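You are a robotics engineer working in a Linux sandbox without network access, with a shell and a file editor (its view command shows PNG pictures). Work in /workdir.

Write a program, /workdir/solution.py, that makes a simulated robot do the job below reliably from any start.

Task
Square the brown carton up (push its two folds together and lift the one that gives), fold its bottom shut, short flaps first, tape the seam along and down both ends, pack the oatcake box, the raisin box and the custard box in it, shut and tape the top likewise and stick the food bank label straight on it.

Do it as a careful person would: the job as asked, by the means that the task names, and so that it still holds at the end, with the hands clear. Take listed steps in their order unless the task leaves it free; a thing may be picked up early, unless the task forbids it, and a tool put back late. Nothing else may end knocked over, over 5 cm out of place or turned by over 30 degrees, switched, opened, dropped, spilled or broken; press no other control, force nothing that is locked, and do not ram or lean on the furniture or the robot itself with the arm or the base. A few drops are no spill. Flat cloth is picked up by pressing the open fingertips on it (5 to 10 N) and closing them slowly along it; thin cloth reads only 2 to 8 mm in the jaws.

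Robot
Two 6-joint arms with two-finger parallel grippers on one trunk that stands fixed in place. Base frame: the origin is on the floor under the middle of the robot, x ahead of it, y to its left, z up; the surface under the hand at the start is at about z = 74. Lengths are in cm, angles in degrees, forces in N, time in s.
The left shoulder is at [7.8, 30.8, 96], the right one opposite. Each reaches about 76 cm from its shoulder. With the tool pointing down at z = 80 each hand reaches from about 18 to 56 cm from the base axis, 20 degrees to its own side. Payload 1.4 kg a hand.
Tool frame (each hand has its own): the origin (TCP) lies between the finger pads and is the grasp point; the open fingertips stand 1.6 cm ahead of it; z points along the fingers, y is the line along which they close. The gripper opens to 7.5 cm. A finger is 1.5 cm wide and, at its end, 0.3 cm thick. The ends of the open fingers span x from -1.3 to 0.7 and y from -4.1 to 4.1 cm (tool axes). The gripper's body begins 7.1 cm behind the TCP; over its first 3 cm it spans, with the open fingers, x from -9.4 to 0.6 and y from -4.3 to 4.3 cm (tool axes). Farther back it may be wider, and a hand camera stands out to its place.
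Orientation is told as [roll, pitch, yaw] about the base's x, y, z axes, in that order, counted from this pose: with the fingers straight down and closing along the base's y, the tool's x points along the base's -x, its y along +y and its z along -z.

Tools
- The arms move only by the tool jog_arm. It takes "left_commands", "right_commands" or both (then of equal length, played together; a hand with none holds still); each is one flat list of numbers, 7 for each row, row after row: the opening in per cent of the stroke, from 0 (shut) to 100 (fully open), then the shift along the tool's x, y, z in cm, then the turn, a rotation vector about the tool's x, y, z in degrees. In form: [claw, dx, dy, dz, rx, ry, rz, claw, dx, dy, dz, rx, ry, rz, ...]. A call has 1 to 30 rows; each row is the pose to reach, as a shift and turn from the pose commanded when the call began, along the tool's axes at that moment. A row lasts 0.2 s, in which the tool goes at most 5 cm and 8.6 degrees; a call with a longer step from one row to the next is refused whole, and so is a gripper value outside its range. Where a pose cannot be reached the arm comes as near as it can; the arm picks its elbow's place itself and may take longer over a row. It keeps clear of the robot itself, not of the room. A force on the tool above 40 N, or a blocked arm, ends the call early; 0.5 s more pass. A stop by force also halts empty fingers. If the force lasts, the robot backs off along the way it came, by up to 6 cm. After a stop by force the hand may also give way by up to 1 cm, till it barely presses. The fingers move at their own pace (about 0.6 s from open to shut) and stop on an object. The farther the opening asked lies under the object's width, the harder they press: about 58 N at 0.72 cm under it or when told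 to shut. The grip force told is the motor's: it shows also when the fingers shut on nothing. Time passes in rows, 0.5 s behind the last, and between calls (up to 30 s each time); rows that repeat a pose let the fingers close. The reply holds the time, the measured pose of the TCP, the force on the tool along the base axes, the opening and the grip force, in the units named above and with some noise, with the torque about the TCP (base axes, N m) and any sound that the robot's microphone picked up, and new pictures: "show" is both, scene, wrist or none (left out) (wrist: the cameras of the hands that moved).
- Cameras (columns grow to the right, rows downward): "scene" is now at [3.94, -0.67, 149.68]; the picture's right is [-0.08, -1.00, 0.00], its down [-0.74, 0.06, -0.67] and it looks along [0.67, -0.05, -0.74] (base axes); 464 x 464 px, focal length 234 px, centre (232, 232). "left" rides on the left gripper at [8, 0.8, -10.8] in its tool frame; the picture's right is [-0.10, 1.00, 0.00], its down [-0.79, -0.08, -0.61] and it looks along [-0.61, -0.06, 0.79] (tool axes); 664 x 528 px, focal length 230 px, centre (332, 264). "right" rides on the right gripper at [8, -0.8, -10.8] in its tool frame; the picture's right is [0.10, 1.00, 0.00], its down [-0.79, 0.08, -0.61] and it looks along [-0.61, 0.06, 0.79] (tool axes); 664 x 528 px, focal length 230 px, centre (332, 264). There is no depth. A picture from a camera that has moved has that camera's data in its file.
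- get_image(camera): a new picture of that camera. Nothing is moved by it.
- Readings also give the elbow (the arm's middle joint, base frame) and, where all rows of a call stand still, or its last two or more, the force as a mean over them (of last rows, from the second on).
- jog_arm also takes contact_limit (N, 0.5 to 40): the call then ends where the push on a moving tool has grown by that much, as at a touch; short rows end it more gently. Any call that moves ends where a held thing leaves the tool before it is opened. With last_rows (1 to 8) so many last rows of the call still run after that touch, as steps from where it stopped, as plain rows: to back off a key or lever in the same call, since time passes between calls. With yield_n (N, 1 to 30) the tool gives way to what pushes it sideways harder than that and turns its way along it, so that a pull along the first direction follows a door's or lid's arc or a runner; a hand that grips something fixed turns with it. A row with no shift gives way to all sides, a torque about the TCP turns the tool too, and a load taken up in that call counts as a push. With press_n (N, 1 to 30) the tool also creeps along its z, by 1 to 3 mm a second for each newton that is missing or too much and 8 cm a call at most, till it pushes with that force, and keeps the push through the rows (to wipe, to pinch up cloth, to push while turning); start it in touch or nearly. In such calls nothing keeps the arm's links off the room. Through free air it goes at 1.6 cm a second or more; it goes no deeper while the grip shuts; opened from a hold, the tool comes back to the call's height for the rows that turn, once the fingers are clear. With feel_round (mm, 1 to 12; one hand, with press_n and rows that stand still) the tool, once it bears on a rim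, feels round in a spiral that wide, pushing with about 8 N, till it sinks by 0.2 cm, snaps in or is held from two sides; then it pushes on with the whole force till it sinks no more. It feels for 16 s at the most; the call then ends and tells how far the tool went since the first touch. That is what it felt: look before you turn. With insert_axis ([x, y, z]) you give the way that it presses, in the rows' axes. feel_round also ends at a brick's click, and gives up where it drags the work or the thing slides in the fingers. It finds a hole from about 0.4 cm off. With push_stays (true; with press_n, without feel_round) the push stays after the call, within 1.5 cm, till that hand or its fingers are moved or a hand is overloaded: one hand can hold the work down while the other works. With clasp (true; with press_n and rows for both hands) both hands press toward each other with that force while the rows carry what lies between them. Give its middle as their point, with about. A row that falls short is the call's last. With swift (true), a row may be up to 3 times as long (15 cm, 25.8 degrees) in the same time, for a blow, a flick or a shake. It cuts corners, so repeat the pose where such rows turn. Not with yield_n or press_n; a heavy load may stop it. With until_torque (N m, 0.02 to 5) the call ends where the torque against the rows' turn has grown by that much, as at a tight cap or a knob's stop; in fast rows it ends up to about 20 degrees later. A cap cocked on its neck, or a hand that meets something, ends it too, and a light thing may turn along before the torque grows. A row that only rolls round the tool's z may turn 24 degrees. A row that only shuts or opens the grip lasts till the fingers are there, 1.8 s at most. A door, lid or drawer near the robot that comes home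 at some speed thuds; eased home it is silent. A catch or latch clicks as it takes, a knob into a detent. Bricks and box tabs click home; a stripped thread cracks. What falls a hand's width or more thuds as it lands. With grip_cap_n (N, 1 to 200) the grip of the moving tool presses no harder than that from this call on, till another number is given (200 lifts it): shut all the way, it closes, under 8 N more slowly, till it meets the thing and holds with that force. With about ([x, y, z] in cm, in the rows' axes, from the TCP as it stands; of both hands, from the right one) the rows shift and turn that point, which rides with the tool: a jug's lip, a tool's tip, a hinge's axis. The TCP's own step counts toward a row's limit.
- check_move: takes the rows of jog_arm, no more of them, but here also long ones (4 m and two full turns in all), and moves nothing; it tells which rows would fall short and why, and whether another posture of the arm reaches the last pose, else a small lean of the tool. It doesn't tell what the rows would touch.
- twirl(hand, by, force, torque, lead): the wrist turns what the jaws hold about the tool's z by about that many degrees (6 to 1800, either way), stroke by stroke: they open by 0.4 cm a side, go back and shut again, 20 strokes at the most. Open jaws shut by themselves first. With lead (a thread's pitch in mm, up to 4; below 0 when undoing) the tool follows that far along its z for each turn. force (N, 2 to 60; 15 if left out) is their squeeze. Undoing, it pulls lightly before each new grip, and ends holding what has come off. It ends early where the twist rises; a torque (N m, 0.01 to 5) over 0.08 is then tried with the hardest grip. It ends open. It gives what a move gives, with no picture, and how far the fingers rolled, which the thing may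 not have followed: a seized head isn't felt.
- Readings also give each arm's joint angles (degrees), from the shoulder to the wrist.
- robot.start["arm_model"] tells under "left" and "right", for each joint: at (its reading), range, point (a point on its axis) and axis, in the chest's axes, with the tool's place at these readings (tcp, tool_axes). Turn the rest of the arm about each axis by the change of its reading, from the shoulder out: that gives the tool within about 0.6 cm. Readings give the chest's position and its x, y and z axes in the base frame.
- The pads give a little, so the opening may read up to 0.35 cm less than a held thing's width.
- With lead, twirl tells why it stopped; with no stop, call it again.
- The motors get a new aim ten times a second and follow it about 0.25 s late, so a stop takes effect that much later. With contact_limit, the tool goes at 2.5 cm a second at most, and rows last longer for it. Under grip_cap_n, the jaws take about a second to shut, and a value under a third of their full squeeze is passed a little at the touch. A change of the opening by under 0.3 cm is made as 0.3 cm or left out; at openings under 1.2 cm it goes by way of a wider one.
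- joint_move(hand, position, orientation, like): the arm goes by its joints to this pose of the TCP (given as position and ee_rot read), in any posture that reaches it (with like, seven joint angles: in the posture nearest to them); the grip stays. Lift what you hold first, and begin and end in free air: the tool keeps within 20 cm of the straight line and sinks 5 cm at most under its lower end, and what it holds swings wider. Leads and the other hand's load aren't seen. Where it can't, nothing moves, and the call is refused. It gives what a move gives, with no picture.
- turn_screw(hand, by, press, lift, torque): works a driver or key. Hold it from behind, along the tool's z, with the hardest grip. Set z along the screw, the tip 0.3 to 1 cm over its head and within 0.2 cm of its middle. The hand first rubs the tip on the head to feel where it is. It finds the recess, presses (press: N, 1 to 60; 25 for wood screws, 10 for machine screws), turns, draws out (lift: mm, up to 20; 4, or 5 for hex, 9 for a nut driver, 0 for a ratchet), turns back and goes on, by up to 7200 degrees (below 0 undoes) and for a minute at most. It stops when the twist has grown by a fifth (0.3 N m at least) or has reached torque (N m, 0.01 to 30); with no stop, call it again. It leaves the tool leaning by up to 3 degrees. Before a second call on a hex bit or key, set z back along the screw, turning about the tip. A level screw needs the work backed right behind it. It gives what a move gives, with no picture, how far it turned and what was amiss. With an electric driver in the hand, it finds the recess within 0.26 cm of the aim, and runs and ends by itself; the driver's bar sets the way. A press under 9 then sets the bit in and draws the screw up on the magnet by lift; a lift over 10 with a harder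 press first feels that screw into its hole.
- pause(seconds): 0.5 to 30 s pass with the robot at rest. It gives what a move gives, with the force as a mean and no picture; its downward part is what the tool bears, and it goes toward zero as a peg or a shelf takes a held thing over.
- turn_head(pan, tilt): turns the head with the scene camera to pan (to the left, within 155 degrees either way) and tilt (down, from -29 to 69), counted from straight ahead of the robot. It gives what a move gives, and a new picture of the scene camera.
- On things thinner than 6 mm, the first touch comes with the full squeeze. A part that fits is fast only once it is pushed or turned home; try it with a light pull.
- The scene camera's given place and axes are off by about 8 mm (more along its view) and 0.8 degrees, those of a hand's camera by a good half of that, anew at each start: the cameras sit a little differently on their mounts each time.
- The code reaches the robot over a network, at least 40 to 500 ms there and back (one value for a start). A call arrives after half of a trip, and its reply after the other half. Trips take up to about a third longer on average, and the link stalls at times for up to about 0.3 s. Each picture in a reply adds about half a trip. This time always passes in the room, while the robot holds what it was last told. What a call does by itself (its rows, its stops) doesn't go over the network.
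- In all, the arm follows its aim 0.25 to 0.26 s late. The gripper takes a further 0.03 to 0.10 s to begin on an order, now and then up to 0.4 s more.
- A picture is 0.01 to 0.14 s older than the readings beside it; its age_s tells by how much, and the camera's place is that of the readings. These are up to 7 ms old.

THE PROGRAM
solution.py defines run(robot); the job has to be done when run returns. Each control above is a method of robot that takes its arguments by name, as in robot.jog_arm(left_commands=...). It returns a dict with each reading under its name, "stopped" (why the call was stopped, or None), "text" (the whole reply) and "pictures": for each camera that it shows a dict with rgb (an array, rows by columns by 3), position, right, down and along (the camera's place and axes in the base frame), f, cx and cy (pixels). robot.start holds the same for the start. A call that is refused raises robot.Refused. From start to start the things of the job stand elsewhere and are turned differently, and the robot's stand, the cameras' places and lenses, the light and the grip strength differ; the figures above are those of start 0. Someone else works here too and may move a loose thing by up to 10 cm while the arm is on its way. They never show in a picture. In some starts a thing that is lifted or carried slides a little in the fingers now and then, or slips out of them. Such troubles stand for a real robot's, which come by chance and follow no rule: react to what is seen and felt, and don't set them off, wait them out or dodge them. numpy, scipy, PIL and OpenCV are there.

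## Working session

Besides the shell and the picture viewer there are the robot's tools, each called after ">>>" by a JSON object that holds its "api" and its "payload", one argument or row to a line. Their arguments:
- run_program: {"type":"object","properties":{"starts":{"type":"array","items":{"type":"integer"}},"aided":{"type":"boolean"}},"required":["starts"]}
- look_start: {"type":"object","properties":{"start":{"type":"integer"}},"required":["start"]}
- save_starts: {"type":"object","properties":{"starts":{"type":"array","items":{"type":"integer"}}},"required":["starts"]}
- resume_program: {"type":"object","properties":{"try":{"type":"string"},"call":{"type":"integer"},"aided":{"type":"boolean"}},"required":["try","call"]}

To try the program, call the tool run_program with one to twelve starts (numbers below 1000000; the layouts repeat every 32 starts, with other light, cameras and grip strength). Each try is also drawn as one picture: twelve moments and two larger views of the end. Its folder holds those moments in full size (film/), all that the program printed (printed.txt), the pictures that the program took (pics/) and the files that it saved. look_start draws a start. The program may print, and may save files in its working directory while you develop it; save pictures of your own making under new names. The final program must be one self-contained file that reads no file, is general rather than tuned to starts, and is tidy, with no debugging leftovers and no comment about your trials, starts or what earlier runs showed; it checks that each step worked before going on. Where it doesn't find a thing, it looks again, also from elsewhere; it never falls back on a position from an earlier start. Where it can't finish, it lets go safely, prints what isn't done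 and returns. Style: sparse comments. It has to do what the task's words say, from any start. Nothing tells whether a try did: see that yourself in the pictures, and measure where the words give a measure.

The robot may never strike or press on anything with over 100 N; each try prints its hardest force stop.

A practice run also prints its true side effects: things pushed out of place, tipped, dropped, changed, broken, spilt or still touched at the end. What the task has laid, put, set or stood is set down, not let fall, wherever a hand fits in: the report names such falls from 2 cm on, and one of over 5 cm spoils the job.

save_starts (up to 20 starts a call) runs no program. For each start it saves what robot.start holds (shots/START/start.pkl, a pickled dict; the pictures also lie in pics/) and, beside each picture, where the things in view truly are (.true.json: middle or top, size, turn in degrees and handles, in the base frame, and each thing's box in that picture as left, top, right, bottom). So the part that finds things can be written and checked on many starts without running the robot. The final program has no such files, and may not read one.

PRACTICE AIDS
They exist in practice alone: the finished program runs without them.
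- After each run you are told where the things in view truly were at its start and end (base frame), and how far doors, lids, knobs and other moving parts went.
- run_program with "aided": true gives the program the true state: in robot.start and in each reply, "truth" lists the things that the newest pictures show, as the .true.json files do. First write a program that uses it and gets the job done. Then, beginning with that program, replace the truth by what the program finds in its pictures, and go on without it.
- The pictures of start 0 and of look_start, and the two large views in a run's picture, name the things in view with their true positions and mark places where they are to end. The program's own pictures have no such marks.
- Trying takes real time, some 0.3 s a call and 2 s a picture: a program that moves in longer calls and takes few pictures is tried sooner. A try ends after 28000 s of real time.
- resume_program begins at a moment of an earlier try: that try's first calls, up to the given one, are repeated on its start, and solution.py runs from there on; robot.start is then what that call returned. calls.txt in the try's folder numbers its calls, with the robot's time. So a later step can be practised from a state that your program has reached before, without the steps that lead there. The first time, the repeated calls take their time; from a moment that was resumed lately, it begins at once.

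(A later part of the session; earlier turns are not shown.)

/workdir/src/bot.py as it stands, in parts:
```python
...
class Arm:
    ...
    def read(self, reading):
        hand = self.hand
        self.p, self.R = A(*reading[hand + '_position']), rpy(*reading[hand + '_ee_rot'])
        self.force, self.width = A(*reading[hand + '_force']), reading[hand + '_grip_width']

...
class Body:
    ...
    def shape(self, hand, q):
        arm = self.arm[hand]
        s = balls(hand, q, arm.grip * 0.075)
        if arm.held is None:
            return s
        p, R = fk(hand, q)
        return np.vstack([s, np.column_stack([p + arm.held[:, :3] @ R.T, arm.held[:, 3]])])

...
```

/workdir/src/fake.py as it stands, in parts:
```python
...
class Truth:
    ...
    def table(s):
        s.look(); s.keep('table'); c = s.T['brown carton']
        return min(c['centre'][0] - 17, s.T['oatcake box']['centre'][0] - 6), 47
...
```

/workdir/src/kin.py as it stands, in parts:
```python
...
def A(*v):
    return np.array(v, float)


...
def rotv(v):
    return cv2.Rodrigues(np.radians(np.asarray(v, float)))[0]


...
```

>>> {"api": "run_program", "payload": {
  "starts": [2,5,8,9,14,16,17,18,19,22,25,28],
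  "aided": true
}}

```text
start 2: the program ran to its end; ended at 5 s after 3 calls; force stops 0; side effects: none; picture: runs/069_start2/film.png
truly, at the start (base frame, cm): brown carton middle [37.0, -12.5, 74.2], turned -90.0 degrees; oatcake box middle [26.3, 6.2, 76.0], turned -99.0 degrees; brown carton inside top [32.5, -12.5, 81.8], turned -90.0 degrees; raisin box middle [37.3, 6.3, 75.8], turned 72.0 degrees; custard box middle [48.2, 11.4, 76.1], turned -106.0 degrees; food bank label middle [59.0, 0.0, 81.5], turned -90.0 degrees; brown carton left bottom flap middle [28.5, -9.0, 74.8], turned to 0.0 degrees (shut 90.0, open 0.0); brown carton front bottom flap middle [28.1, -12.5, 74.2], turned to 0.0 degrees (shut 90.0, open 0.0); brown carton left wall middle [37.0, -9.0, 74.8], turned to 2.0 degrees (shut 90.0, open 0.0); brown carton back bottom flap middle [28.1, -27.5, 75.1], turned to 0.0 degrees (shut 90.0, open 0.0); brown carton back wall middle [37.0, -27.5, 75.1], turned to 178.0 degrees (shut 90.0, open 0.0); brown carton left top flap middle [45.5, -9.0, 74.8], turned to 0.0 degrees (shut 90.0, open 0.0); brown carton front top flap middle [45.9, -12.5, 74.2], turned to 0.0 degrees (shut 90.0, open 0.0); brown carton back top flap middle [45.9, -27.5, 75.1], turned to 0.0 degrees (shut 90.0, open 0.0); label feeder middle [61.6, 0.0, 77.7], turned -90.0 degrees; red tape gun middle [43.4, -49.6, 76.9], turned 10.0 degrees
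truly, at the end (base frame, cm): brown carton middle [37.0, -12.5, 74.2], turned -90.0 degrees; oatcake box middle [26.3, 6.2, 76.0], turned -99.0 degrees; brown carton inside top [32.5, -12.5, 81.8], turned -90.0 degrees; raisin box middle [37.3, 6.3, 75.8], turned 72.0 degrees; custard box middle [48.2, 11.4, 76.1], turned -106.0 degrees; food bank label middle [59.0, 0.0, 81.5], turned -90.0 degrees; brown carton back bottom flap middle [28.1, -27.5, 75.1], turned to 0.0 degrees (shut 90.0, open 0.0); red tape gun middle [43.4, -49.6, 76.9], turned 10.0 degrees; brown carton back wall middle [37.0, -27.5, 75.1], turned to 178.0 degrees (shut 90.0, open 0.0); brown carton back top flap middle [45.9, -27.5, 75.1], turned to 0.0 degrees (shut 90.0, open 0.0)
truly, parts that move: brown carton left bottom flap turns from 90 (shut) to 0 (open) degrees: 0 at the start, 0 to 0 on the way, 0 at the end; brown carton front bottom flap turns from 90 (shut) to 0 (open) degrees: 0 at the start, 0 to 0 on the way, 0 at the end; brown carton left wall turns from 90 (shut) to 0 (open) degrees: 2 at the start, 2 to 2 on the way, 2 at the end; brown carton back bottom flap turns from 90 (shut) to 0 (open) degrees: 0 at the start, 0 to 0 on the way, 0 at the end; brown carton back wall turns from 90 (shut) to 0 (open) degrees: 178 at the start, 178 to 178 on the way, 178 at the end; brown carton left top flap turns from 90 (shut) to 0 (open) degrees: 0 at the start, 0 to 0 on the way, 0 at the end; brown carton front top flap turns from 90 (shut) to 0 (open) degrees: 0 at the start, 0 to 0 on the way, 0 at the end; brown carton back top flap turns from 90 (shut) to 0 (open) degrees: 0 at the start, 0 to 0 on the way, 0 at the end

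start 5: the program ran to its end; ended at 4 s after 3 calls; force stops 0; side effects: none; picture: runs/069_start5/film.png
truly, at the start (base frame, cm): brown carton middle [47.4, -6.6, 74.2], turned -93.0 degrees; oatcake box middle [38.2, 20.4, 76.0], turned -72.0 degrees; brown carton inside top [42.9, -6.4, 81.8], turned -93.0 degrees; raisin box middle [48.5, 13.3, 75.8], turned -81.0 degrees; custard box middle [50.9, 29.0, 76.1], turned -107.0 degrees; food bank label middle [61.1, 10.3, 81.5], turned -124.0 degrees; brown carton back bottom flap middle [37.7, -21.1, 75.1], turned to 0.0 degrees (shut 90.0, open 0.0); brown carton front bottom flap middle [38.5, -6.1, 74.2], turned to 0.0 degrees (shut 90.0, open 0.0); brown carton left bottom flap middle [39.1, -2.6, 74.8], turned to 0.0 degrees (shut 90.0, open 0.0); brown carton back wall middle [46.6, -21.6, 75.1], turned to 178.0 degrees (shut 90.0, open 0.0); brown carton left wall middle [47.6, -3.1, 74.8], turned to 2.0 degrees (shut 90.0, open 0.0); label feeder middle [63.3, 8.8, 77.7], turned -124.0 degrees; brown carton back top flap middle [55.5, -22.0, 75.1], turned to 0.0 degrees (shut 90.0, open 0.0); brown carton front top flap middle [56.3, -7.1, 74.2], turned to 0.0 degrees (shut 90.0, open 0.0); brown carton left top flap middle [56.1, -3.5, 74.8], turned to 0.0 degrees (shut 90.0, open 0.0)
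truly, at the end (base frame, cm): brown carton middle [47.4, -6.6, 74.2], turned -93.0 degrees; oatcake box middle [38.2, 20.4, 76.0], turned -72.0 degrees; brown carton inside top [42.9, -6.4, 81.8], turned -93.0 degrees; raisin box middle [48.5, 13.3, 75.8], turned -81.0 degrees; custard box middle [50.9, 29.0, 76.1], turned -107.0 degrees; food bank label middle [61.1, 10.3, 81.5], turned -124.0 degrees; brown carton right bottom flap middle [37.9, -24.6, 74.4], turned to -0.0 degrees (shut 90.0, open 0.0); brown carton back bottom flap middle [37.7, -21.1, 75.1], turned to 0.0 degrees (shut 90.0, open 0.0)
truly, parts that move: brown carton back bottom flap turns from 90 (shut) to 0 (open) degrees: 0 at the start, 0 to 0 on the way, 0 at the end; brown carton front bottom flap turns from 90 (shut) to 0 (open) degrees: 0 at the start, 0 to 0 on the way, 0 at the end; brown carton left bottom flap turns from 90 (shut) to 0 (open) degrees: 0 at the start, 0 to 0 on the way, 0 at the end; brown carton back wall turns from 90 (shut) to 0 (open) degrees: 178 at the start, 178 to 178 on the way, 178 at the end; brown carton left wall turns from 90 (shut) to 0 (open) degrees: 2 at the start, 2 to 2 on the way, 2 at the end; brown carton back top flap turns from 90 (shut) to 0 (open) degrees: 0 at the start, 0 to 0 on the way, 0 at the end; brown carton front top flap turns from 90 (shut) to 0 (open) degrees: 0 at the start, 0 to 0 on the way, 0 at the end; brown carton left top flap turns from 90 (shut) to 0 (open) degrees: 0 at the start, 0 to 0 on the way, 0 at the end

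start 8: the program ran to its end; ended at 5 s after 3 calls; force stops 0; side effects: none; picture: runs/069_start8/film.png
truly, at the start (base frame, cm): brown carton middle [38.0, -4.2, 74.2], turned -60.0 degrees; oatcake box middle [31.1, 27.0, 76.0], turned -86.0 degrees; brown carton inside top [34.1, -6.4, 81.8], turned -60.0 degrees; raisin box middle [40.2, 18.2, 75.8], turned -109.0 degrees; custard box middle [51.5, 26.8, 76.1], turned 120.0 degrees; food bank label middle [60.9, 8.3, 81.5], turned -76.0 degrees; brown carton left bottom flap middle [28.9, -5.5, 74.8], turned to 0.0 degrees (shut 90.0, open 0.0); brown carton front bottom flap middle [30.3, -8.7, 74.2], turned to 0.0 degrees (shut 90.0, open 0.0); brown carton left wall middle [36.2, -1.2, 74.8], turned to 2.0 degrees (shut 90.0, open 0.0); brown carton left top flap middle [43.5, 3.1, 74.8], turned to 0.0 degrees (shut 90.0, open 0.0); brown carton front top flap middle [45.6, 0.3, 74.2], turned to 0.0 degrees (shut 90.0, open 0.0); brown carton back bottom flap middle [37.9, -21.6, 75.1], turned to 0.0 degrees (shut 90.0, open 0.0); brown carton back wall middle [45.6, -17.1, 75.1], turned to 178.0 degrees (shut 90.0, open 0.0); brown carton back top flap middle [53.2, -12.6, 75.1], turned to 0.0 degrees (shut 90.0, open 0.0); label feeder middle [63.4, 9.0, 77.7], turned -76.0 degrees; red tape gun middle [42.3, -37.7, 76.9], turned 11.0 degrees
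truly, at the end (base frame, cm): brown carton middle [38.0, -4.2, 74.2], turned -60.0 degrees; oatcake box middle [31.1, 27.0, 76.0], turned -86.0 degrees; brown carton inside top [34.1, -6.4, 81.8], turned -60.0 degrees; raisin box middle [40.2, 18.2, 75.8], turned -109.0 degrees; custard box middle [51.5, 26.8, 76.1], turned 120.0 degrees; food bank label middle [60.9, 8.3, 81.5], turned -76.0 degrees; red tape gun middle [42.3, -37.7, 76.9], turned 11.0 degrees; brown carton right bottom flap middle [40.0, -24.4, 74.4], turned to -0.0 degrees (shut 90.0, open 0.0); brown carton back bottom flap middle [37.9, -21.6, 75.1], turned to 0.0 degrees (shut 90.0, open 0.0)
truly, parts that move: brown carton left bottom flap turns from 90 (shut) to 0 (open) degrees: 0 at the start, 0 to 0 on the way, 0 at the end; brown carton front bottom flap turns from 90 (shut) to 0 (open) degrees: 0 at the start, 0 to 0 on the way, 0 at the end; brown carton left wall turns from 90 (shut) to 0 (open) degrees: 2 at the start, 2 to 2 on the way, 2 at the end; brown carton left top flap turns from 90 (shut) to 0 (open) degrees: 0 at the start, 0 to 0 on the way, 0 at the end; brown carton front top flap turns from 90 (shut) to 0 (open) degrees: 0 at the start, 0 to 0 on the way, 0 at the end; brown carton back bottom flap turns from 90 (shut) to 0 (open) degrees: 0 at the start, 0 to 0 on the way, 0 at the end; brown carton back wall turns from 90 (shut) to 0 (open) degrees: 178 at the start, 178 to 178 on the way, 178 at the end; brown carton back top flap turns from 90 (shut) to 0 (open) degrees: 0 at the start, 0 to 0 on the way, 0 at the end

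start 9: the program ran to its end; ended at 5 s after 3 calls; force stops 0; side effects: none; picture: runs/069_start9/film.png
truly, at the start (base frame, cm): brown carton middle [45.9, -16.8, 74.2], turned -54.0 degrees; oatcake box middle [30.3, 14.3, 76.0], turned -58.0 degrees; brown carton inside top [42.3, -19.4, 81.8], turned -54.0 degrees; raisin box middle [44.6, 18.2, 75.8], turned -12.0 degrees; custard box middle [52.9, 5.4, 76.1], turned 50.0 degrees; food bank label middle [66.7, 3.3, 81.5], turned -73.0 degrees; brown carton left bottom flap middle [37.0, -19.0, 74.8], turned to 0.0 degrees (shut 90.0, open 0.0); brown carton front bottom flap middle [38.8, -22.0, 74.2], turned to 0.0 degrees (shut 90.0, open 0.0); brown carton left wall middle [43.9, -13.9, 74.8], turned to 2.0 degrees (shut 90.0, open 0.0); brown carton back bottom flap middle [47.6, -34.1, 75.1], turned to 0.0 degrees (shut 90.0, open 0.0); brown carton left top flap middle [50.7, -8.9, 74.8], turned to 0.0 degrees (shut 90.0, open 0.0); brown carton back wall middle [54.8, -28.9, 75.1], turned to 178.0 degrees (shut 90.0, open 0.0); brown carton front top flap middle [53.1, -11.5, 74.2], turned to 0.0 degrees (shut 90.0, open 0.0); brown carton back top flap middle [62.0, -23.6, 75.1], turned to 0.0 degrees (shut 90.0, open 0.0); red tape gun middle [52.9, -52.0, 76.9], turned 24.0 degrees; label feeder middle [69.2, 4.1, 77.7], turned -73.0 degrees
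truly, at the end (base frame, cm): brown carton middle [45.9, -16.8, 74.2], turned -54.0 degrees; oatcake box middle [30.3, 14.3, 76.0], turned -58.0 degrees; brown carton inside top [42.3, -19.4, 81.8], turned -54.0 degrees; raisin box middle [44.6, 18.2, 75.8], turned -12.0 degrees; custard box middle [52.9, 5.4, 76.1], turned 50.0 degrees; food bank label middle [66.7, 3.3, 81.5], turned -73.0 degrees; brown carton back bottom flap middle [47.6, -34.1, 75.1], turned to 0.0 degrees (shut 90.0, open 0.0); brown carton front bottom flap middle [38.8, -22.0, 74.2], turned to 0.0 degrees (shut 90.0, open 0.0); brown carton left bottom flap middle [37.0, -19.0, 74.8], turned to 0.0 degrees (shut 90.0, open 0.0); brown carton right bottom flap middle [50.0, -36.7, 74.4], turned to -0.0 degrees (shut 90.0, open 0.0); red tape gun middle [52.9, -52.0, 76.9], turned 24.0 degrees
truly, parts that move: brown carton left bottom flap turns from 90 (shut) to 0 (open) degrees: 0 at the start, 0 to 0 on the way, 0 at the end; brown carton front bottom flap turns from 90 (shut) to 0 (open) degrees: 0 at the start, 0 to 0 on the way, 0 at the end; brown carton left wall turns from 90 (shut) to 0 (open) degrees: 2 at the start, 2 to 2 on the way, 2 at the end; brown carton back bottom flap turns from 90 (shut) to 0 (open) degrees: 0 at the start, 0 to 0 on the way, 0 at the end; brown carton left top flap turns from 90 (shut) to 0 (open) degrees: 0 at the start, 0 to 0 on the way, 0 at the end; brown carton back wall turns from 90 (shut) to 0 (open) degrees: 178 at the start, 178 to 178 on the way, 178 at the end; brown carton front top flap turns from 90 (shut) to 0 (open) degrees: 0 at the start, 0 to 0 on the way, 0 at the end; brown carton back top flap turns from 90 (shut) to 0 (open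) degrees: 0 at the start, 0 to 0 on the way, 0 at the end

start 14: the program ran to its end; ended at 6 s after 3 calls; force stops 0; side effects: none; picture: runs/069_start14/film.png
truly, at the start (base frame, cm): brown carton middle [42.0, -17.5, 74.2], turned -90.0 degrees; oatcake box middle [29.5, 14.3, 76.0], turned -99.0 degrees; brown carton inside top [37.5, -17.5, 81.8], turned -90.0 degrees; raisin box middle [29.3, 1.9, 75.8], turned -4.0 degrees; custard box middle [58.5, 7.7, 76.1], turned 157.0 degrees; food bank label middle [64.0, -5.0, 81.5], turned -90.0 degrees; brown carton back bottom flap middle [33.1, -32.5, 75.1], turned to 0.0 degrees (shut 90.0, open 0.0); brown carton back wall middle [42.0, -32.5, 75.1], turned to 178.0 degrees (shut 90.0, open 0.0); brown carton front bottom flap middle [33.1, -17.5, 74.2], turned to 0.0 degrees (shut 90.0, open 0.0); brown carton left bottom flap middle [33.5, -14.0, 74.8], turned to 0.0 degrees (shut 90.0, open 0.0); brown carton left wall middle [42.0, -14.0, 74.8], turned to 2.0 degrees (shut 90.0, open 0.0); brown carton back top flap middle [50.9, -32.5, 75.1], turned to 0.0 degrees (shut 90.0, open 0.0); brown carton front top flap middle [50.9, -17.5, 74.2], turned to 0.0 degrees (shut 90.0, open 0.0); brown carton left top flap middle [50.5, -14.0, 74.8], turned to 0.0 degrees (shut 90.0, open 0.0); red tape gun middle [48.4, -54.6, 76.9], turned 10.0 degrees; label feeder middle [66.6, -5.0, 77.7], turned -90.0 degrees
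truly, at the end (base frame, cm): brown carton middle [42.0, -17.5, 74.2], turned -90.0 degrees; oatcake box middle [29.5, 14.3, 76.0], turned -99.0 degrees; brown carton inside top [37.5, -17.5, 81.8], turned -90.0 degrees; raisin box middle [29.3, 1.9, 75.8], turned -4.0 degrees; custard box middle [58.5, 7.7, 76.1], turned 157.0 degrees; food bank label middle [64.0, -5.0, 81.5], turned -90.0 degrees; brown carton back bottom flap middle [33.1, -32.5, 75.1], turned to 0.0 degrees (shut 90.0, open 0.0); brown carton back wall middle [42.0, -32.5, 75.1], turned to 178.0 degrees (shut 90.0, open 0.0); red tape gun middle [48.4, -54.6, 76.9], turned 10.0 degrees; brown carton front bottom flap middle [33.1, -17.5, 74.2], turned to 0.0 degrees (shut 90.0, open 0.0); brown carton back top flap middle [50.9, -32.5, 75.1], turned to 0.0 degrees (shut 90.0, open 0.0)
truly, parts that move: brown carton back bottom flap turns from 90 (shut) to 0 (open) degrees: 0 at the start, 0 to 0 on the way, 0 at the end; brown carton back wall turns from 90 (shut) to 0 (open) degrees: 178 at the start, 178 to 178 on the way, 178 at the end; brown carton front bottom flap turns from 90 (shut) to 0 (open) degrees: 0 at the start, 0 to 0 on the way, 0 at the end; brown carton left bottom flap turns from 90 (shut) to 0 (open) degrees: 0 at the start, 0 to 0 on the way, 0 at the end; brown carton left wall turns from 90 (shut) to 0 (open) degrees: 2 at the start, 2 to 2 on the way, 2 at the end; brown carton back top flap turns from 90 (shut) to 0 (open) degrees: 0 at the start, 0 to 0 on the way, 0 at the end; brown carton front top flap turns from 90 (shut) to 0 (open) degrees: 0 at the start, 0 to 0 on the way, 0 at the end; brown carton left top flap turns from 90 (shut) to 0 (open) degrees: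 0 at the start, 0 to 0 on the way, 0 at the end

start 16: the program ran to its end; ended at 5 s after 3 calls; force stops 0; side effects: none; picture: runs/069_start16/film.png
truly, at the start (base frame, cm): oatcake box middle [44.0, 20.1, 76.0], turned -78.0 degrees; brown carton inside top [47.7, -8.8, 81.8], turned -93.0 degrees; raisin box middle [47.1, 8.3, 75.8], turned -179.0 degrees; custard box middle [62.5, 21.2, 76.1], turned 148.0 degrees; food bank label middle [70.4, -1.5, 81.5], turned -93.0 degrees; brown carton front bottom flap middle [43.3, -8.6, 74.2], turned to 0.0 degrees (shut 90.0, open 0.0); brown carton left bottom flap middle [43.9, -5.1, 74.8], turned to 0.0 degrees (shut 90.0, open 0.0); brown carton back bottom flap middle [42.6, -23.6, 75.1], turned to 0.0 degrees (shut 90.0, open 0.0); brown carton left wall middle [52.4, -5.5, 74.8], turned to 2.0 degrees (shut 90.0, open 0.0); brown carton back wall middle [51.5, -24.0, 75.1], turned to 178.0 degrees (shut 90.0, open 0.0); brown carton left top flap middle [60.8, -5.9, 74.8], turned to 0.0 degrees (shut 90.0, open 0.0); brown carton front top flap middle [61.1, -9.5, 74.2], turned to 0.0 degrees (shut 90.0, open 0.0)
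truly, at the end (base frame, cm): oatcake box middle [44.0, 20.1, 76.0], turned -78.0 degrees; brown carton inside top [47.7, -8.8, 81.8], turned -93.0 degrees; raisin box middle [47.1, 8.3, 75.8], turned -179.0 degrees; custard box middle [62.5, 21.2, 76.1], turned 148.0 degrees; food bank label middle [70.4, -1.5, 81.5], turned -93.0 degrees; brown carton right bottom flap middle [42.9, -27.1, 74.4], turned to -0.0 degrees (shut 90.0, open 0.0); brown carton back bottom flap middle [42.6, -23.6, 75.1], turned to 0.0 degrees (shut 90.0, open 0.0)
truly, parts that move: brown carton front bottom flap turns from 90 (shut) to 0 (open) degrees: 0 at the start, 0 to 0 on the way, 0 at the end; brown carton left bottom flap turns from 90 (shut) to 0 (open) degrees: 0 at the start, 0 to 0 on the way, 0 at the end; brown carton back bottom flap turns from 90 (shut) to 0 (open) degrees: 0 at the start, 0 to 0 on the way, 0 at the end; brown carton left wall turns from 90 (shut) to 0 (open) degrees: 2 at the start, 2 to 2 on the way, 2 at the end; brown carton back wall turns from 90 (shut) to 0 (open) degrees: 178 at the start, 178 to 178 on the way, 178 at the end; brown carton left top flap turns from 90 (shut) to 0 (open) degrees: 0 at the start, 0 to 0 on the way, 0 at the end; brown carton front top flap turns from 90 (shut) to 0 (open) degrees: 0 at the start, 0 to 0 on the way, 0 at the end; brown carton right bottom flap turns from 90 (shut) to 0 (open) degrees: -0 at the start, -0 to -0 on the way, -0 at the end

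start 17: the program ran to its end; ended at 5 s after 3 calls; force stops 0; side effects: none; picture: runs/069_start17/film.png
truly, at the start (base frame, cm): brown carton middle [32.6, -13.0, 74.2], turned -89.0 degrees; oatcake box middle [25.5, 7.2, 76.0], turned -102.0 degrees; brown carton inside top [28.1, -13.1, 81.8], turned -89.0 degrees; raisin box middle [37.7, 6.2, 75.8], turned -94.0 degrees; custard box middle [53.7, 10.7, 76.1], turned 171.0 degrees; food bank label middle [54.4, -7.9, 81.5], turned -88.0 degrees; brown carton left wall middle [32.5, -9.5, 74.8], turned to 2.0 degrees (shut 90.0, open 0.0); brown carton left bottom flap middle [24.0, -9.6, 74.8], turned to 0.0 degrees (shut 90.0, open 0.0); brown carton front bottom flap middle [23.7, -13.1, 74.2], turned to 0.0 degrees (shut 90.0, open 0.0); brown carton back wall middle [32.8, -28.0, 75.1], turned to 178.0 degrees (shut 90.0, open 0.0); brown carton back bottom flap middle [24.0, -28.1, 75.1], turned to 0.0 degrees (shut 90.0, open 0.0); brown carton left top flap middle [41.0, -9.3, 74.8], turned to 0.0 degrees (shut 90.0, open 0.0); brown carton front top flap middle [41.5, -12.8, 74.2], turned to 0.0 degrees (shut 90.0, open 0.0); brown carton back top flap middle [41.7, -27.8, 75.1], turned to 0.0 degrees (shut 90.0, open 0.0); label feeder middle [57.0, -7.8, 77.7], turned -88.0 degrees
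truly, at the end (base frame, cm): brown carton middle [32.6, -13.0, 74.2], turned -89.0 degrees; oatcake box middle [25.5, 7.2, 76.0], turned -102.0 degrees; brown carton inside top [28.1, -13.1, 81.8], turned -89.0 degrees; raisin box middle [37.7, 6.2, 75.8], turned -94.0 degrees; custard box middle [53.7, 10.7, 76.1], turned 171.0 degrees; food bank label middle [54.4, -7.9, 81.5], turned -88.0 degrees; brown carton back bottom flap middle [24.0, -28.1, 75.1], turned to 0.0 degrees (shut 90.0, open 0.0); brown carton back wall middle [32.8, -28.0, 75.1], turned to 178.0 degrees (shut 90.0, open 0.0); red tape gun middle [42.3, -56.1, 76.9], turned 12.0 degrees; brown carton back top flap middle [41.7, -27.8, 75.1], turned to 0.0 degrees (shut 90.0, open 0.0); brown carton front bottom flap middle [23.7, -13.1, 74.2], turned to 0.0 degrees (shut 90.0, open 0.0)
truly, parts that move: brown carton left wall turns from 90 (shut) to 0 (open) degrees: 2 at the start, 2 to 2 on the way, 2 at the end; brown carton left bottom flap turns from 90 (shut) to 0 (open) degrees: 0 at the start, 0 to 0 on the way, 0 at the end; brown carton front bottom flap turns from 90 (shut) to 0 (open) degrees: 0 at the start, 0 to 0 on the way, 0 at the end; brown carton back wall turns from 90 (shut) to 0 (open) degrees: 178 at the start, 178 to 178 on the way, 178 at the end; brown carton back bottom flap turns from 90 (shut) to 0 (open) degrees: 0 at the start, 0 to 0 on the way, 0 at the end; brown carton left top flap turns from 90 (shut) to 0 (open) degrees: 0 at the start, 0 to 0 on the way, 0 at the end; brown carton front top flap turns from 90 (shut) to 0 (open) degrees: 0 at the start, 0 to 0 on the way, 0 at the end; brown carton back top flap turns from 90 (shut) to 0 (open) degrees: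 0 at the start, 0 to 0 on the way, 0 at the end

start 18: the program ran to its end; ended at 4 s after 3 calls; force stops 0; side effects: none; picture: runs/069_start18/film.png
truly, at the start (base frame, cm): brown carton middle [38.9, -15.7, 74.2], turned -97.0 degrees; oatcake box middle [27.0, 14.4, 76.0], turned 83.0 degrees; brown carton inside top [34.4, -15.2, 81.8], turned -97.0 degrees; raisin box middle [38.3, 5.5, 75.8], turned -98.0 degrees; custard box middle [47.0, 7.4, 76.1], turned -91.0 degrees; food bank label middle [59.6, 6.5, 81.5], turned -56.0 degrees; brown carton left wall middle [39.3, -12.2, 74.8], turned to 2.0 degrees (shut 90.0, open 0.0); brown carton left bottom flap middle [30.9, -11.2, 74.8], turned to 0.0 degrees (shut 90.0, open 0.0); brown carton front bottom flap middle [30.1, -14.6, 74.2], turned to 0.0 degrees (shut 90.0, open 0.0); brown carton left top flap middle [47.7, -13.2, 74.8], turned to 0.0 degrees (shut 90.0, open 0.0); brown carton back wall middle [37.1, -30.6, 75.1], turned to 178.0 degrees (shut 90.0, open 0.0); brown carton front top flap middle [47.7, -16.7, 74.2], turned to 0.0 degrees (shut 90.0, open 0.0); brown carton back bottom flap middle [28.3, -29.5, 75.1], turned to 0.0 degrees (shut 90.0, open 0.0); brown carton back top flap middle [45.9, -31.6, 75.1], turned to 0.0 degrees (shut 90.0, open 0.0); label feeder middle [61.7, 8.0, 77.7], turned -56.0 degrees; red tape gun middle [41.2, -53.9, 76.9], turned 25.0 degrees
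truly, at the end (base frame, cm): brown carton middle [38.9, -15.7, 74.2], turned -97.0 degrees; oatcake box middle [27.0, 14.4, 76.0], turned 83.0 degrees; brown carton inside top [34.4, -15.2, 81.8], turned -97.0 degrees; raisin box middle [38.3, 5.5, 75.8], turned -98.0 degrees; custard box middle [47.0, 7.4, 76.1], turned -91.0 degrees; food bank label middle [59.6, 6.5, 81.5], turned -56.0 degrees; brown carton back bottom flap middle [28.3, -29.5, 75.1], turned to 0.0 degrees (shut 90.0, open 0.0); red tape gun middle [41.2, -53.9, 76.9], turned 25.0 degrees; brown carton back wall middle [37.1, -30.6, 75.1], turned to 178.0 degrees (shut 90.0, open 0.0); brown carton back top flap middle [45.9, -31.6, 75.1], turned to 0.0 degrees (shut 90.0, open 0.0); brown carton front bottom flap middle [30.1, -14.6, 74.2], turned to 0.0 degrees (shut 90.0, open 0.0)
truly, parts that move: brown carton left wall turns from 90 (shut) to 0 (open) degrees: 2 at the start, 2 to 2 on the way, 2 at the end; brown carton left bottom flap turns from 90 (shut) to 0 (open) degrees: 0 at the start, 0 to 0 on the way, 0 at the end; brown carton front bottom flap turns from 90 (shut) to 0 (open) degrees: 0 at the start, 0 to 0 on the way, 0 at the end; brown carton left top flap turns from 90 (shut) to 0 (open) degrees: 0 at the start, 0 to 0 on the way, 0 at the end; brown carton back wall turns from 90 (shut) to 0 (open) degrees: 178 at the start, 178 to 178 on the way, 178 at the end; brown carton front top flap turns from 90 (shut) to 0 (open) degrees: 0 at the start, 0 to 0 on the way, 0 at the end; brown carton back bottom flap turns from 90 (shut) to 0 (open) degrees: 0 at the start, 0 to 0 on the way, 0 at the end; brown carton back top flap turns from 90 (shut) to 0 (open) degrees: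 0 at the start, 0 to 0 on the way, 0 at the end

start 19: the program ran to its end; ended at 5 s after 3 calls; force stops 0; side effects: none; picture: runs/069_start19/film.png
truly, at the start (base frame, cm): brown carton middle [36.5, -8.1, 74.2], turned -59.0 degrees; oatcake box middle [30.3, 15.9, 76.0], turned -30.0 degrees; brown carton inside top [32.7, -10.4, 81.8], turned -59.0 degrees; raisin box middle [42.1, 22.5, 75.8], turned -84.0 degrees; custard box middle [54.0, 16.6, 76.1], turned -84.0 degrees; food bank label middle [67.9, 6.6, 81.5], turned -65.0 degrees; brown carton left bottom flap middle [27.4, -9.5, 74.8], turned to 0.0 degrees (shut 90.0, open 0.0); brown carton front bottom flap middle [28.9, -12.7, 74.2], turned to 0.0 degrees (shut 90.0, open 0.0); brown carton left wall middle [34.7, -5.1, 74.8], turned to 2.0 degrees (shut 90.0, open 0.0); brown carton back bottom flap middle [36.6, -25.5, 75.1], turned to 0.0 degrees (shut 90.0, open 0.0); brown carton back wall middle [44.2, -21.0, 75.1], turned to 178.0 degrees (shut 90.0, open 0.0); brown carton left top flap middle [42.0, -0.7, 74.8], turned to 0.0 degrees (shut 90.0, open 0.0); brown carton front top flap middle [44.1, -3.6, 74.2], turned to 0.0 degrees (shut 90.0, open 0.0); brown carton back top flap middle [51.8, -16.4, 75.1], turned to 0.0 degrees (shut 90.0, open 0.0); red tape gun middle [47.8, -44.8, 76.9], turned 30.0 degrees
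truly, at the end (base frame, cm): brown carton middle [36.5, -8.1, 74.2], turned -59.0 degrees; oatcake box middle [30.3, 15.9, 76.0], turned -30.0 degrees; brown carton inside top [32.7, -10.4, 81.8], turned -59.0 degrees; raisin box middle [42.1, 22.5, 75.8], turned -84.0 degrees; custard box middle [54.0, 16.6, 76.1], turned -84.0 degrees; food bank label middle [67.9, 6.6, 81.5], turned -65.0 degrees; brown carton back bottom flap middle [36.6, -25.5, 75.1], turned to 0.0 degrees (shut 90.0, open 0.0); brown carton right bottom flap middle [38.7, -28.4, 74.4], turned to -0.0 degrees (shut 90.0, open 0.0); red tape gun middle [47.8, -44.8, 76.9], turned 30.0 degrees
truly, parts that move: brown carton left bottom flap turns from 90 (shut) to 0 (open) degrees: 0 at the start, 0 to 0 on the way, 0 at the end; brown carton front bottom flap turns from 90 (shut) to 0 (open) degrees: 0 at the start, 0 to 0 on the way, 0 at the end; brown carton left wall turns from 90 (shut) to 0 (open) degrees: 2 at the start, 2 to 2 on the way, 2 at the end; brown carton back bottom flap turns from 90 (shut) to 0 (open) degrees: 0 at the start, 0 to 0 on the way, 0 at the end; brown carton back wall turns from 90 (shut) to 0 (open) degrees: 178 at the start, 178 to 178 on the way, 178 at the end; brown carton left top flap turns from 90 (shut) to 0 (open) degrees: 0 at the start, 0 to 0 on the way, 0 at the end; brown carton front top flap turns from 90 (shut) to 0 (open) degrees: 0 at the start, 0 to 0 on the way, 0 at the end; brown carton back top flap turns from 90 (shut) to 0 (open) degrees: 0 at the start, 0 to 0 on the way, 0 at the end

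start 22: the program ran to its end; ended at 5 s after 3 calls; force stops 0; side effects: none; picture: runs/069_start22/film.png
truly, at the start (base frame, cm): brown carton middle [47.8, -13.4, 74.2], turned -80.0 degrees; oatcake box middle [30.9, 8.1, 76.0], turned -90.0 degrees; brown carton inside top [43.4, -14.2, 81.8], turned -80.0 degrees; raisin box middle [39.5, 11.1, 75.8], turned -74.0 degrees; custard box middle [50.5, 16.2, 76.1], turned 100.0 degrees; food bank label middle [60.3, 7.9, 81.5], turned -98.0 degrees; brown carton front bottom flap middle [39.1, -14.9, 74.2], turned to 0.0 degrees (shut 90.0, open 0.0); brown carton left bottom flap middle [38.9, -11.4, 74.8], turned to 0.0 degrees (shut 90.0, open 0.0); brown carton back bottom flap middle [41.7, -29.7, 75.1], turned to 0.0 degrees (shut 90.0, open 0.0); brown carton left wall middle [47.2, -9.9, 74.8], turned to 2.0 degrees (shut 90.0, open 0.0); brown carton back wall middle [50.4, -28.2, 75.1], turned to 178.0 degrees (shut 90.0, open 0.0); brown carton left top flap middle [55.6, -8.5, 74.8], turned to 0.0 degrees (shut 90.0, open 0.0); brown carton front top flap middle [56.6, -11.9, 74.2], turned to 0.0 degrees (shut 90.0, open 0.0); brown carton back top flap middle [59.2, -26.6, 75.1], turned to 0.0 degrees (shut 90.0, open 0.0); label feeder middle [62.9, 7.6, 77.7], turned -98.0 degrees; red tape gun middle [48.8, -49.7, 76.9], turned 3.0 degrees
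truly, at the end (base frame, cm): brown carton middle [47.8, -13.4, 74.2], turned -80.0 degrees; oatcake box middle [30.9, 8.1, 76.0], turned -90.0 degrees; brown carton inside top [43.4, -14.2, 81.8], turned -80.0 degrees; raisin box middle [39.5, 11.1, 75.8], turned -74.0 degrees; custard box middle [50.5, 16.2, 76.1], turned 100.0 degrees; food bank label middle [60.3, 7.9, 81.5], turned -98.0 degrees; brown carton right bottom flap middle [42.7, -33.1, 74.4], turned to -0.0 degrees (shut 90.0, open 0.0); brown carton back bottom flap middle [41.7, -29.7, 75.1], turned to 0.0 degrees (shut 90.0, open 0.0); red tape gun middle [48.8, -49.7, 76.9], turned 3.0 degrees
truly, parts that move: brown carton front bottom flap turns from 90 (shut) to 0 (open) degrees: 0 at the start, 0 to 0 on the way, 0 at the end; brown carton left bottom flap turns from 90 (shut) to 0 (open) degrees: 0 at the start, 0 to 0 on the way, 0 at the end; brown carton back bottom flap turns from 90 (shut) to 0 (open) degrees: 0 at the start, 0 to 0 on the way, 0 at the end; brown carton left wall turns from 90 (shut) to 0 (open) degrees: 2 at the start, 2 to 2 on the way, 2 at the end; brown carton back wall turns from 90 (shut) to 0 (open) degrees: 178 at the start, 178 to 178 on the way, 178 at the end; brown carton left top flap turns from 90 (shut) to 0 (open) degrees: 0 at the start, 0 to 0 on the way, 0 at the end; brown carton front top flap turns from 90 (shut) to 0 (open) degrees: 0 at the start, 0 to 0 on the way, 0 at the end; brown carton back top flap turns from 90 (shut) to 0 (open) degrees: 0 at the start, 0 to 0 on the way, 0 at the end

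start 25: the program ran to its end; ended at 6 s after 3 calls; force stops 0; side effects: none; picture: runs/069_start25/film.png
truly, at the start (base frame, cm): brown carton middle [34.1, -6.2, 74.2], turned -88.0 degrees; oatcake box middle [24.9, 30.9, 76.0], turned -91.0 degrees; brown carton inside top [29.7, -6.4, 81.8], turned -88.0 degrees; raisin box middle [32.0, 16.7, 75.8], turned 126.0 degrees; custard box middle [48.7, 24.4, 76.1], turned -117.0 degrees; food bank label middle [57.3, 0.2, 81.5], turned -92.0 degrees; brown carton left wall middle [34.0, -2.7, 74.8], turned to 2.0 degrees (shut 90.0, open 0.0); brown carton front bottom flap middle [25.3, -6.5, 74.2], turned to 0.0 degrees (shut 90.0, open 0.0); brown carton back wall middle [34.6, -21.2, 75.1], turned to 178.0 degrees (shut 90.0, open 0.0); brown carton left bottom flap middle [25.5, -3.0, 74.8], turned to 0.0 degrees (shut 90.0, open 0.0); brown carton back bottom flap middle [25.7, -21.5, 75.1], turned to 0.0 degrees (shut 90.0, open 0.0); brown carton front top flap middle [43.0, -6.0, 74.2], turned to 0.0 degrees (shut 90.0, open 0.0); brown carton left top flap middle [42.5, -2.5, 74.8], turned to 0.0 degrees (shut 90.0, open 0.0); brown carton back top flap middle [43.5, -20.9, 75.1], turned to 0.0 degrees (shut 90.0, open 0.0); label feeder middle [59.9, 0.1, 77.7], turned -92.0 degrees; red tape gun middle [41.3, -41.1, 76.9], turned 25.0 degrees
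truly, at the end (base frame, cm): brown carton middle [34.1, -6.2, 74.2], turned -88.0 degrees; oatcake box middle [24.9, 30.9, 76.0], turned -91.0 degrees; brown carton inside top [29.7, -6.4, 81.8], turned -88.0 degrees; raisin box middle [32.0, 16.7, 75.8], turned 126.0 degrees; custard box middle [48.7, 24.4, 76.1], turned -117.0 degrees; food bank label middle [57.3, 0.2, 81.5], turned -92.0 degrees; brown carton right bottom flap middle [26.2, -25.0, 74.4], turned to -0.0 degrees (shut 90.0, open 0.0); red tape gun middle [41.3, -41.1, 76.9], turned 25.0 degrees; brown carton back bottom flap middle [25.7, -21.5, 75.1], turned to 0.0 degrees (shut 90.0, open 0.0); brown carton right wall middle [34.7, -24.7, 74.4], turned to 2.0 degrees (shut 90.0, open 0.0); brown carton back wall middle [34.6, -21.2, 75.1], turned to 178.0 degrees (shut 90.0, open 0.0); brown carton back top flap middle [43.5, -20.9, 75.1], turned to 0.0 degrees (shut 90.0, open 0.0)
truly, parts that move: brown carton left wall turns from 90 (shut) to 0 (open) degrees: 2 at the start, 2 to 2 on the way, 2 at the end; brown carton front bottom flap turns from 90 (shut) to 0 (open) degrees: 0 at the start, 0 to 0 on the way, 0 at the end; brown carton back wall turns from 90 (shut) to 0 (open) degrees: 178 at the start, 178 to 178 on the way, 178 at the end; brown carton left bottom flap turns from 90 (shut) to 0 (open) degrees: 0 at the start, 0 to 0 on the way, 0 at the end; brown carton back bottom flap turns from 90 (shut) to 0 (open) degrees: 0 at the start, 0 to 0 on the way, 0 at the end; brown carton front top flap turns from 90 (shut) to 0 (open) degrees: 0 at the start, 0 to 0 on the way, 0 at the end; brown carton left top flap turns from 90 (shut) to 0 (open) degrees: 0 at the start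, 0 to 0 on the way, 0 at the end; brown carton back top flap turns from 90 (shut) to 0 (open) degrees: 0 at the start, 0 to 0 on the way, 0 at the end

start 28: the program ran to its end; ended at 4 s after 3 calls; force stops 0; side effects: none; picture: runs/069_start28/film.png
truly, at the start (base frame, cm): brown carton middle [37.7, -11.9, 74.2], turned -71.0 degrees; oatcake box middle [29.4, 19.5, 76.0], turned -75.0 degrees; brown carton inside top [33.5, -13.3, 81.8], turned -71.0 degrees; raisin box middle [40.0, 16.4, 75.8], turned 70.0 degrees; custard box middle [53.2, 11.6, 76.1], turned -89.0 degrees; food bank label middle [66.8, 7.9, 81.5], turned -102.0 degrees; brown carton left bottom flap middle [28.5, -11.3, 74.8], turned to 0.0 degrees (shut 90.0, open 0.0); brown carton front bottom flap middle [29.3, -14.7, 74.2], turned to 0.0 degrees (shut 90.0, open 0.0); brown carton left wall middle [36.6, -8.5, 74.8], turned to 2.0 degrees (shut 90.0, open 0.0); brown carton left top flap middle [44.6, -5.8, 74.8], turned to 0.0 degrees (shut 90.0, open 0.0); brown carton front top flap middle [46.1, -9.0, 74.2], turned to 0.0 degrees (shut 90.0, open 0.0); brown carton back bottom flap middle [34.1, -28.9, 75.1], turned to 0.0 degrees (shut 90.0, open 0.0); brown carton back wall middle [42.5, -26.1, 75.1], turned to 178.0 degrees (shut 90.0, open 0.0); brown carton back top flap middle [50.9, -23.2, 75.1], turned to 0.0 degrees (shut 90.0, open 0.0); label feeder middle [69.4, 7.3, 77.7], turned -102.0 degrees
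truly, at the end (base frame, cm): brown carton middle [37.7, -11.9, 74.2], turned -71.0 degrees; oatcake box middle [29.4, 19.5, 76.0], turned -75.0 degrees; brown carton inside top [33.5, -13.3, 81.8], turned -71.0 degrees; raisin box middle [40.0, 16.4, 75.8], turned 70.0 degrees; custard box middle [53.2, 11.6, 76.1], turned -89.0 degrees; food bank label middle [66.8, 7.9, 81.5], turned -102.0 degrees; brown carton right bottom flap middle [35.6, -32.1, 74.4], turned to -0.0 degrees (shut 90.0, open 0.0); brown carton back bottom flap middle [34.1, -28.9, 75.1], turned to 0.0 degrees (shut 90.0, open 0.0); red tape gun middle [45.3, -52.6, 76.9], turned 29.0 degrees; brown carton back wall middle [42.5, -26.1, 75.1], turned to 178.0 degrees (shut 90.0, open 0.0)
truly, parts that move: brown carton left bottom flap turns from 90 (shut) to 0 (open) degrees: 0 at the start, 0 to 0 on the way, 0 at the end; brown carton front bottom flap turns from 90 (shut) to 0 (open) degrees: 0 at the start, 0 to 0 on the way, 0 at the end; brown carton left wall turns from 90 (shut) to 0 (open) degrees: 2 at the start, 2 to 2 on the way, 2 at the end; brown carton left top flap turns from 90 (shut) to 0 (open) degrees: 0 at the start, 0 to 0 on the way, 0 at the end; brown carton front top flap turns from 90 (shut) to 0 (open) degrees: 0 at the start, 0 to 0 on the way, 0 at the end; brown carton back bottom flap turns from 90 (shut) to 0 (open) degrees: 0 at the start, 0 to 0 on the way, 0 at the end; brown carton back wall turns from 90 (shut) to 0 (open) degrees: 178 at the start, 178 to 178 on the way, 178 at the end; brown carton back top flap turns from 90 (shut) to 0 (open) degrees: 0 at the start, 0 to 0 on the way, 0 at the end
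```

```bash
cd /workdir && python3 - <<'E'
import pickle,glob
from PIL import Image
M=Image.new('RGB',(3*600,2*520))
for k,n in enumerate([5,9,17,18,14,16]):
    d=pickle.load(open(glob.glob(f'runs/069_start{n}/look*')[0],'rb')); p=d['pic']; print(n,p['f'],p['position'],p['along'])
    M.paste(Image.fromarray(p['rgb']).crop((45,60,425,389)).resize((600,520),Image.LANCZOS),(k%3*600,k//3*520))
M.save('tmp/m.png')
print([pickle.load(open(f,'rb'))['pic']['f'] for f in glob.glob('runs/069*/look*')])
E
```

```text
5 233.4 [1.3800e+00 1.0000e-02 1.4705e+02] [ 3.635e-01  6.000e-04 -9.316e-01]
9 213.4 [ 1.3700e+00 -1.0000e-02  1.4704e+02] [ 3.622e-01 -2.000e-04 -9.321e-01]
17 204.2 [ 1.3700e+00 -1.0000e-02  1.4704e+02] [ 3.626e-01 -8.000e-04 -9.320e-01]
18 181.0 [1.3500e+00 1.0000e-02 1.4703e+02] [ 3.609e-01  5.000e-04 -9.326e-01]
14 175.6 [  1.37   0.   147.04] [ 3.626e-01 -1.000e-04 -9.320e-01]
16 218.0 [  1.36   0.   147.04] [ 3.616e-01  1.000e-04 -9.323e-01]
[230.2, 228.1, 175.6, 178.0, 237.6, 233.4, 223.0, 213.4, 204.2, 202.5, 218.0, 181.0]
```

View /workdir/tmp/m.png

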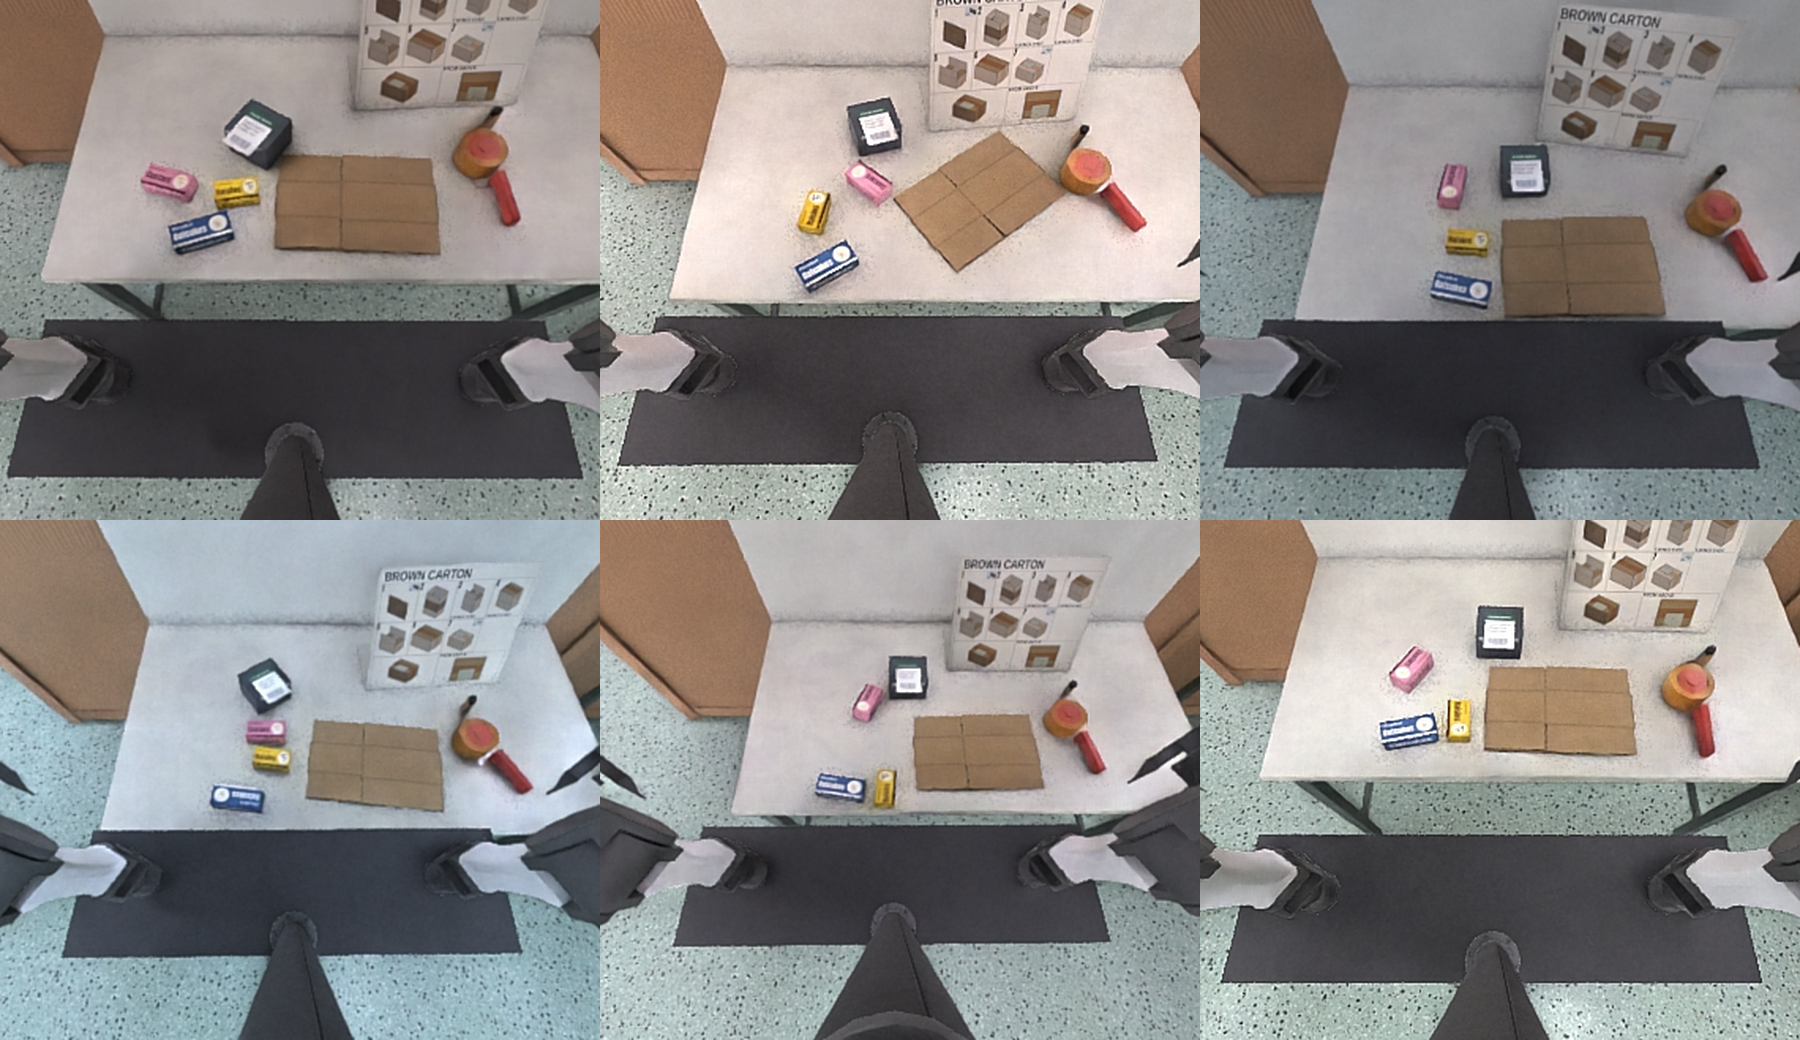

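```bash
cd /workdir && cat > src/eyes.py <<'E'


# ---------------------------------------------------------------- vision

class View:
    """A picture with its camera."""

    def __init__(self, picture, mount=(0, 0, 0, 0, 0, 0)):
        self.rgb = np.asarray(picture['rgb'], np.float32)
        R = Rot.from_matrix(np.column_stack([picture[k] for k in ('right', 'down', 'along')])).as_matrix()
        self.R, self.p = R @ rotv(mount[3:]), A(*picture['position']) + R @ A(*mount[:3])
        self.f, self.centre = picture['f'], A(picture['cx'], picture['cy']) - 0.5

    def pixels(self, points):
        q = (np.asarray(points) - self.p) @ self.R
        return self.centre + self.f * q[..., :2] / np.maximum(q[..., 2:], 0.5)

    def onto(self, pixels, z):
        """Where the rays through these pixels meet a level."""
        d = (np.asarray(pixels) - self.centre) / self.f
        d = np.concatenate([d, np.ones_like(d[..., :1])], -1) @ self.R.T
        return self.p + d * (z - self.p[2]) / np.minimum(d[..., 2:], -0.01)


def sample(image, pixels):
    grid = np.float32(pixels).reshape(len(pixels), -1, 2)
    return cv2.remap(image, grid, None, cv2.INTER_LINEAR, borderMode=cv2.BORDER_REPLICATE).reshape(pixels.shape[:-1] + image.shape[2:])
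E
cat > tmp/vt.py <<'E'
import pickle,glob,json,sys,time
exec(''.join(open(f'/workdir/src/{f}.py').read() for f in ['kin','bot','poses','eyes']))
from PIL import Image
np.set_printoptions(precision=2,suppress=True,linewidth=200)
def surveys():
    out=[]
    for f in sorted(glob.glob('/workdir/runs/069*/look*')+glob.glob('/workdir/runs/063*/look*table.pkl')):
        n=int(f.split('start')[1].split('/')[0]); d=pickle.load(open(f,'rb')); T={}
        for c in ['left','right','scene']:
            for t in json.load(open(f'/workdir/shots/{n}/pics/000_{c}.true.json'))['things']: T[t['name']]=t
        T.update(d['T']); out.append((n,d['pic'],T))
    return out
def montage(ims,cols,path='/workdir/tmp/m.png'):
    h=max(i.shape[0] for i in ims); w=max(i.shape[1] for i in ims); M=np.zeros((h*((len(ims)+cols-1)//cols),w*cols,3),np.uint8)
    for k,i in enumerate(ims): M[k//cols*h:k//cols*h+i.shape[0],k%cols*w:k%cols*w+i.shape[1]]=np.clip(i if i.ndim==3 else i[...,None],0,255)
    Image.fromarray(M).save(path)
E
cat > tmp/t1.py <<'E'
exec(open('/workdir/tmp/vt.py').read())
res=[]
for n,p,T in surveys():
    v=View(p); g=v.rgb.mean(2); r=[]
    for base,way in [([(12,y) for y in np.arange(-30,31,2)],X),([(-8,s*y) for y in np.arange(16,34) for s in(1,-1)],-X),([(x,36) for x in np.arange(-9,-2,.5)],Y),([(x,-36) for x in np.arange(-9,-2,.5)],-Y)]:
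        t=np.arange(0,10,.05); P=np.array([A(*b,87)+way*t[:,None] for b in base]); s=sample(g,v.pixels(P)); d=s[:,:20].mean()
        k=(s>d*1.6).argmax(1); r.append(np.median(P[np.arange(len(k)),k]@np.abs(way)))
    res.append(r); print(n,p['f'],np.array(r))
print(np.mean(res,0),np.std(res,0))
E
python3 tmp/t1.py
```

```text
14 175.6 [ 16.8   -8.    42.62 -36.  ]
16 218.0 [ 16.5   -8.    42.35 -39.92]
17 204.2 [ 14.8   -9.35  43.95 -42.85]
18 181.0 [ 15.8   -8.    43.12 -42.17]
19 230.2 [ 17.15  -8.    38.05 -41.1 ]
2 178.0 [ 16.1   -8.    44.02 -42.83]
22 202.5 [ 16.6   -8.    44.52 -43.48]
25 237.6 [ 16.25  -8.    43.15 -43.  ]
28 223.0 [ 16.15  -8.    41.85 -43.25]
5 233.4 [ 16.2   -8.    41.75 -41.58]
8 228.1 [ 14.95  -9.    43.83 -42.02]
9 213.4 [ 16.15  -8.    43.55 -41.42]
[ 16.12  -8.2   42.73 -41.64] [0.65 0.44 1.64 1.96]
```

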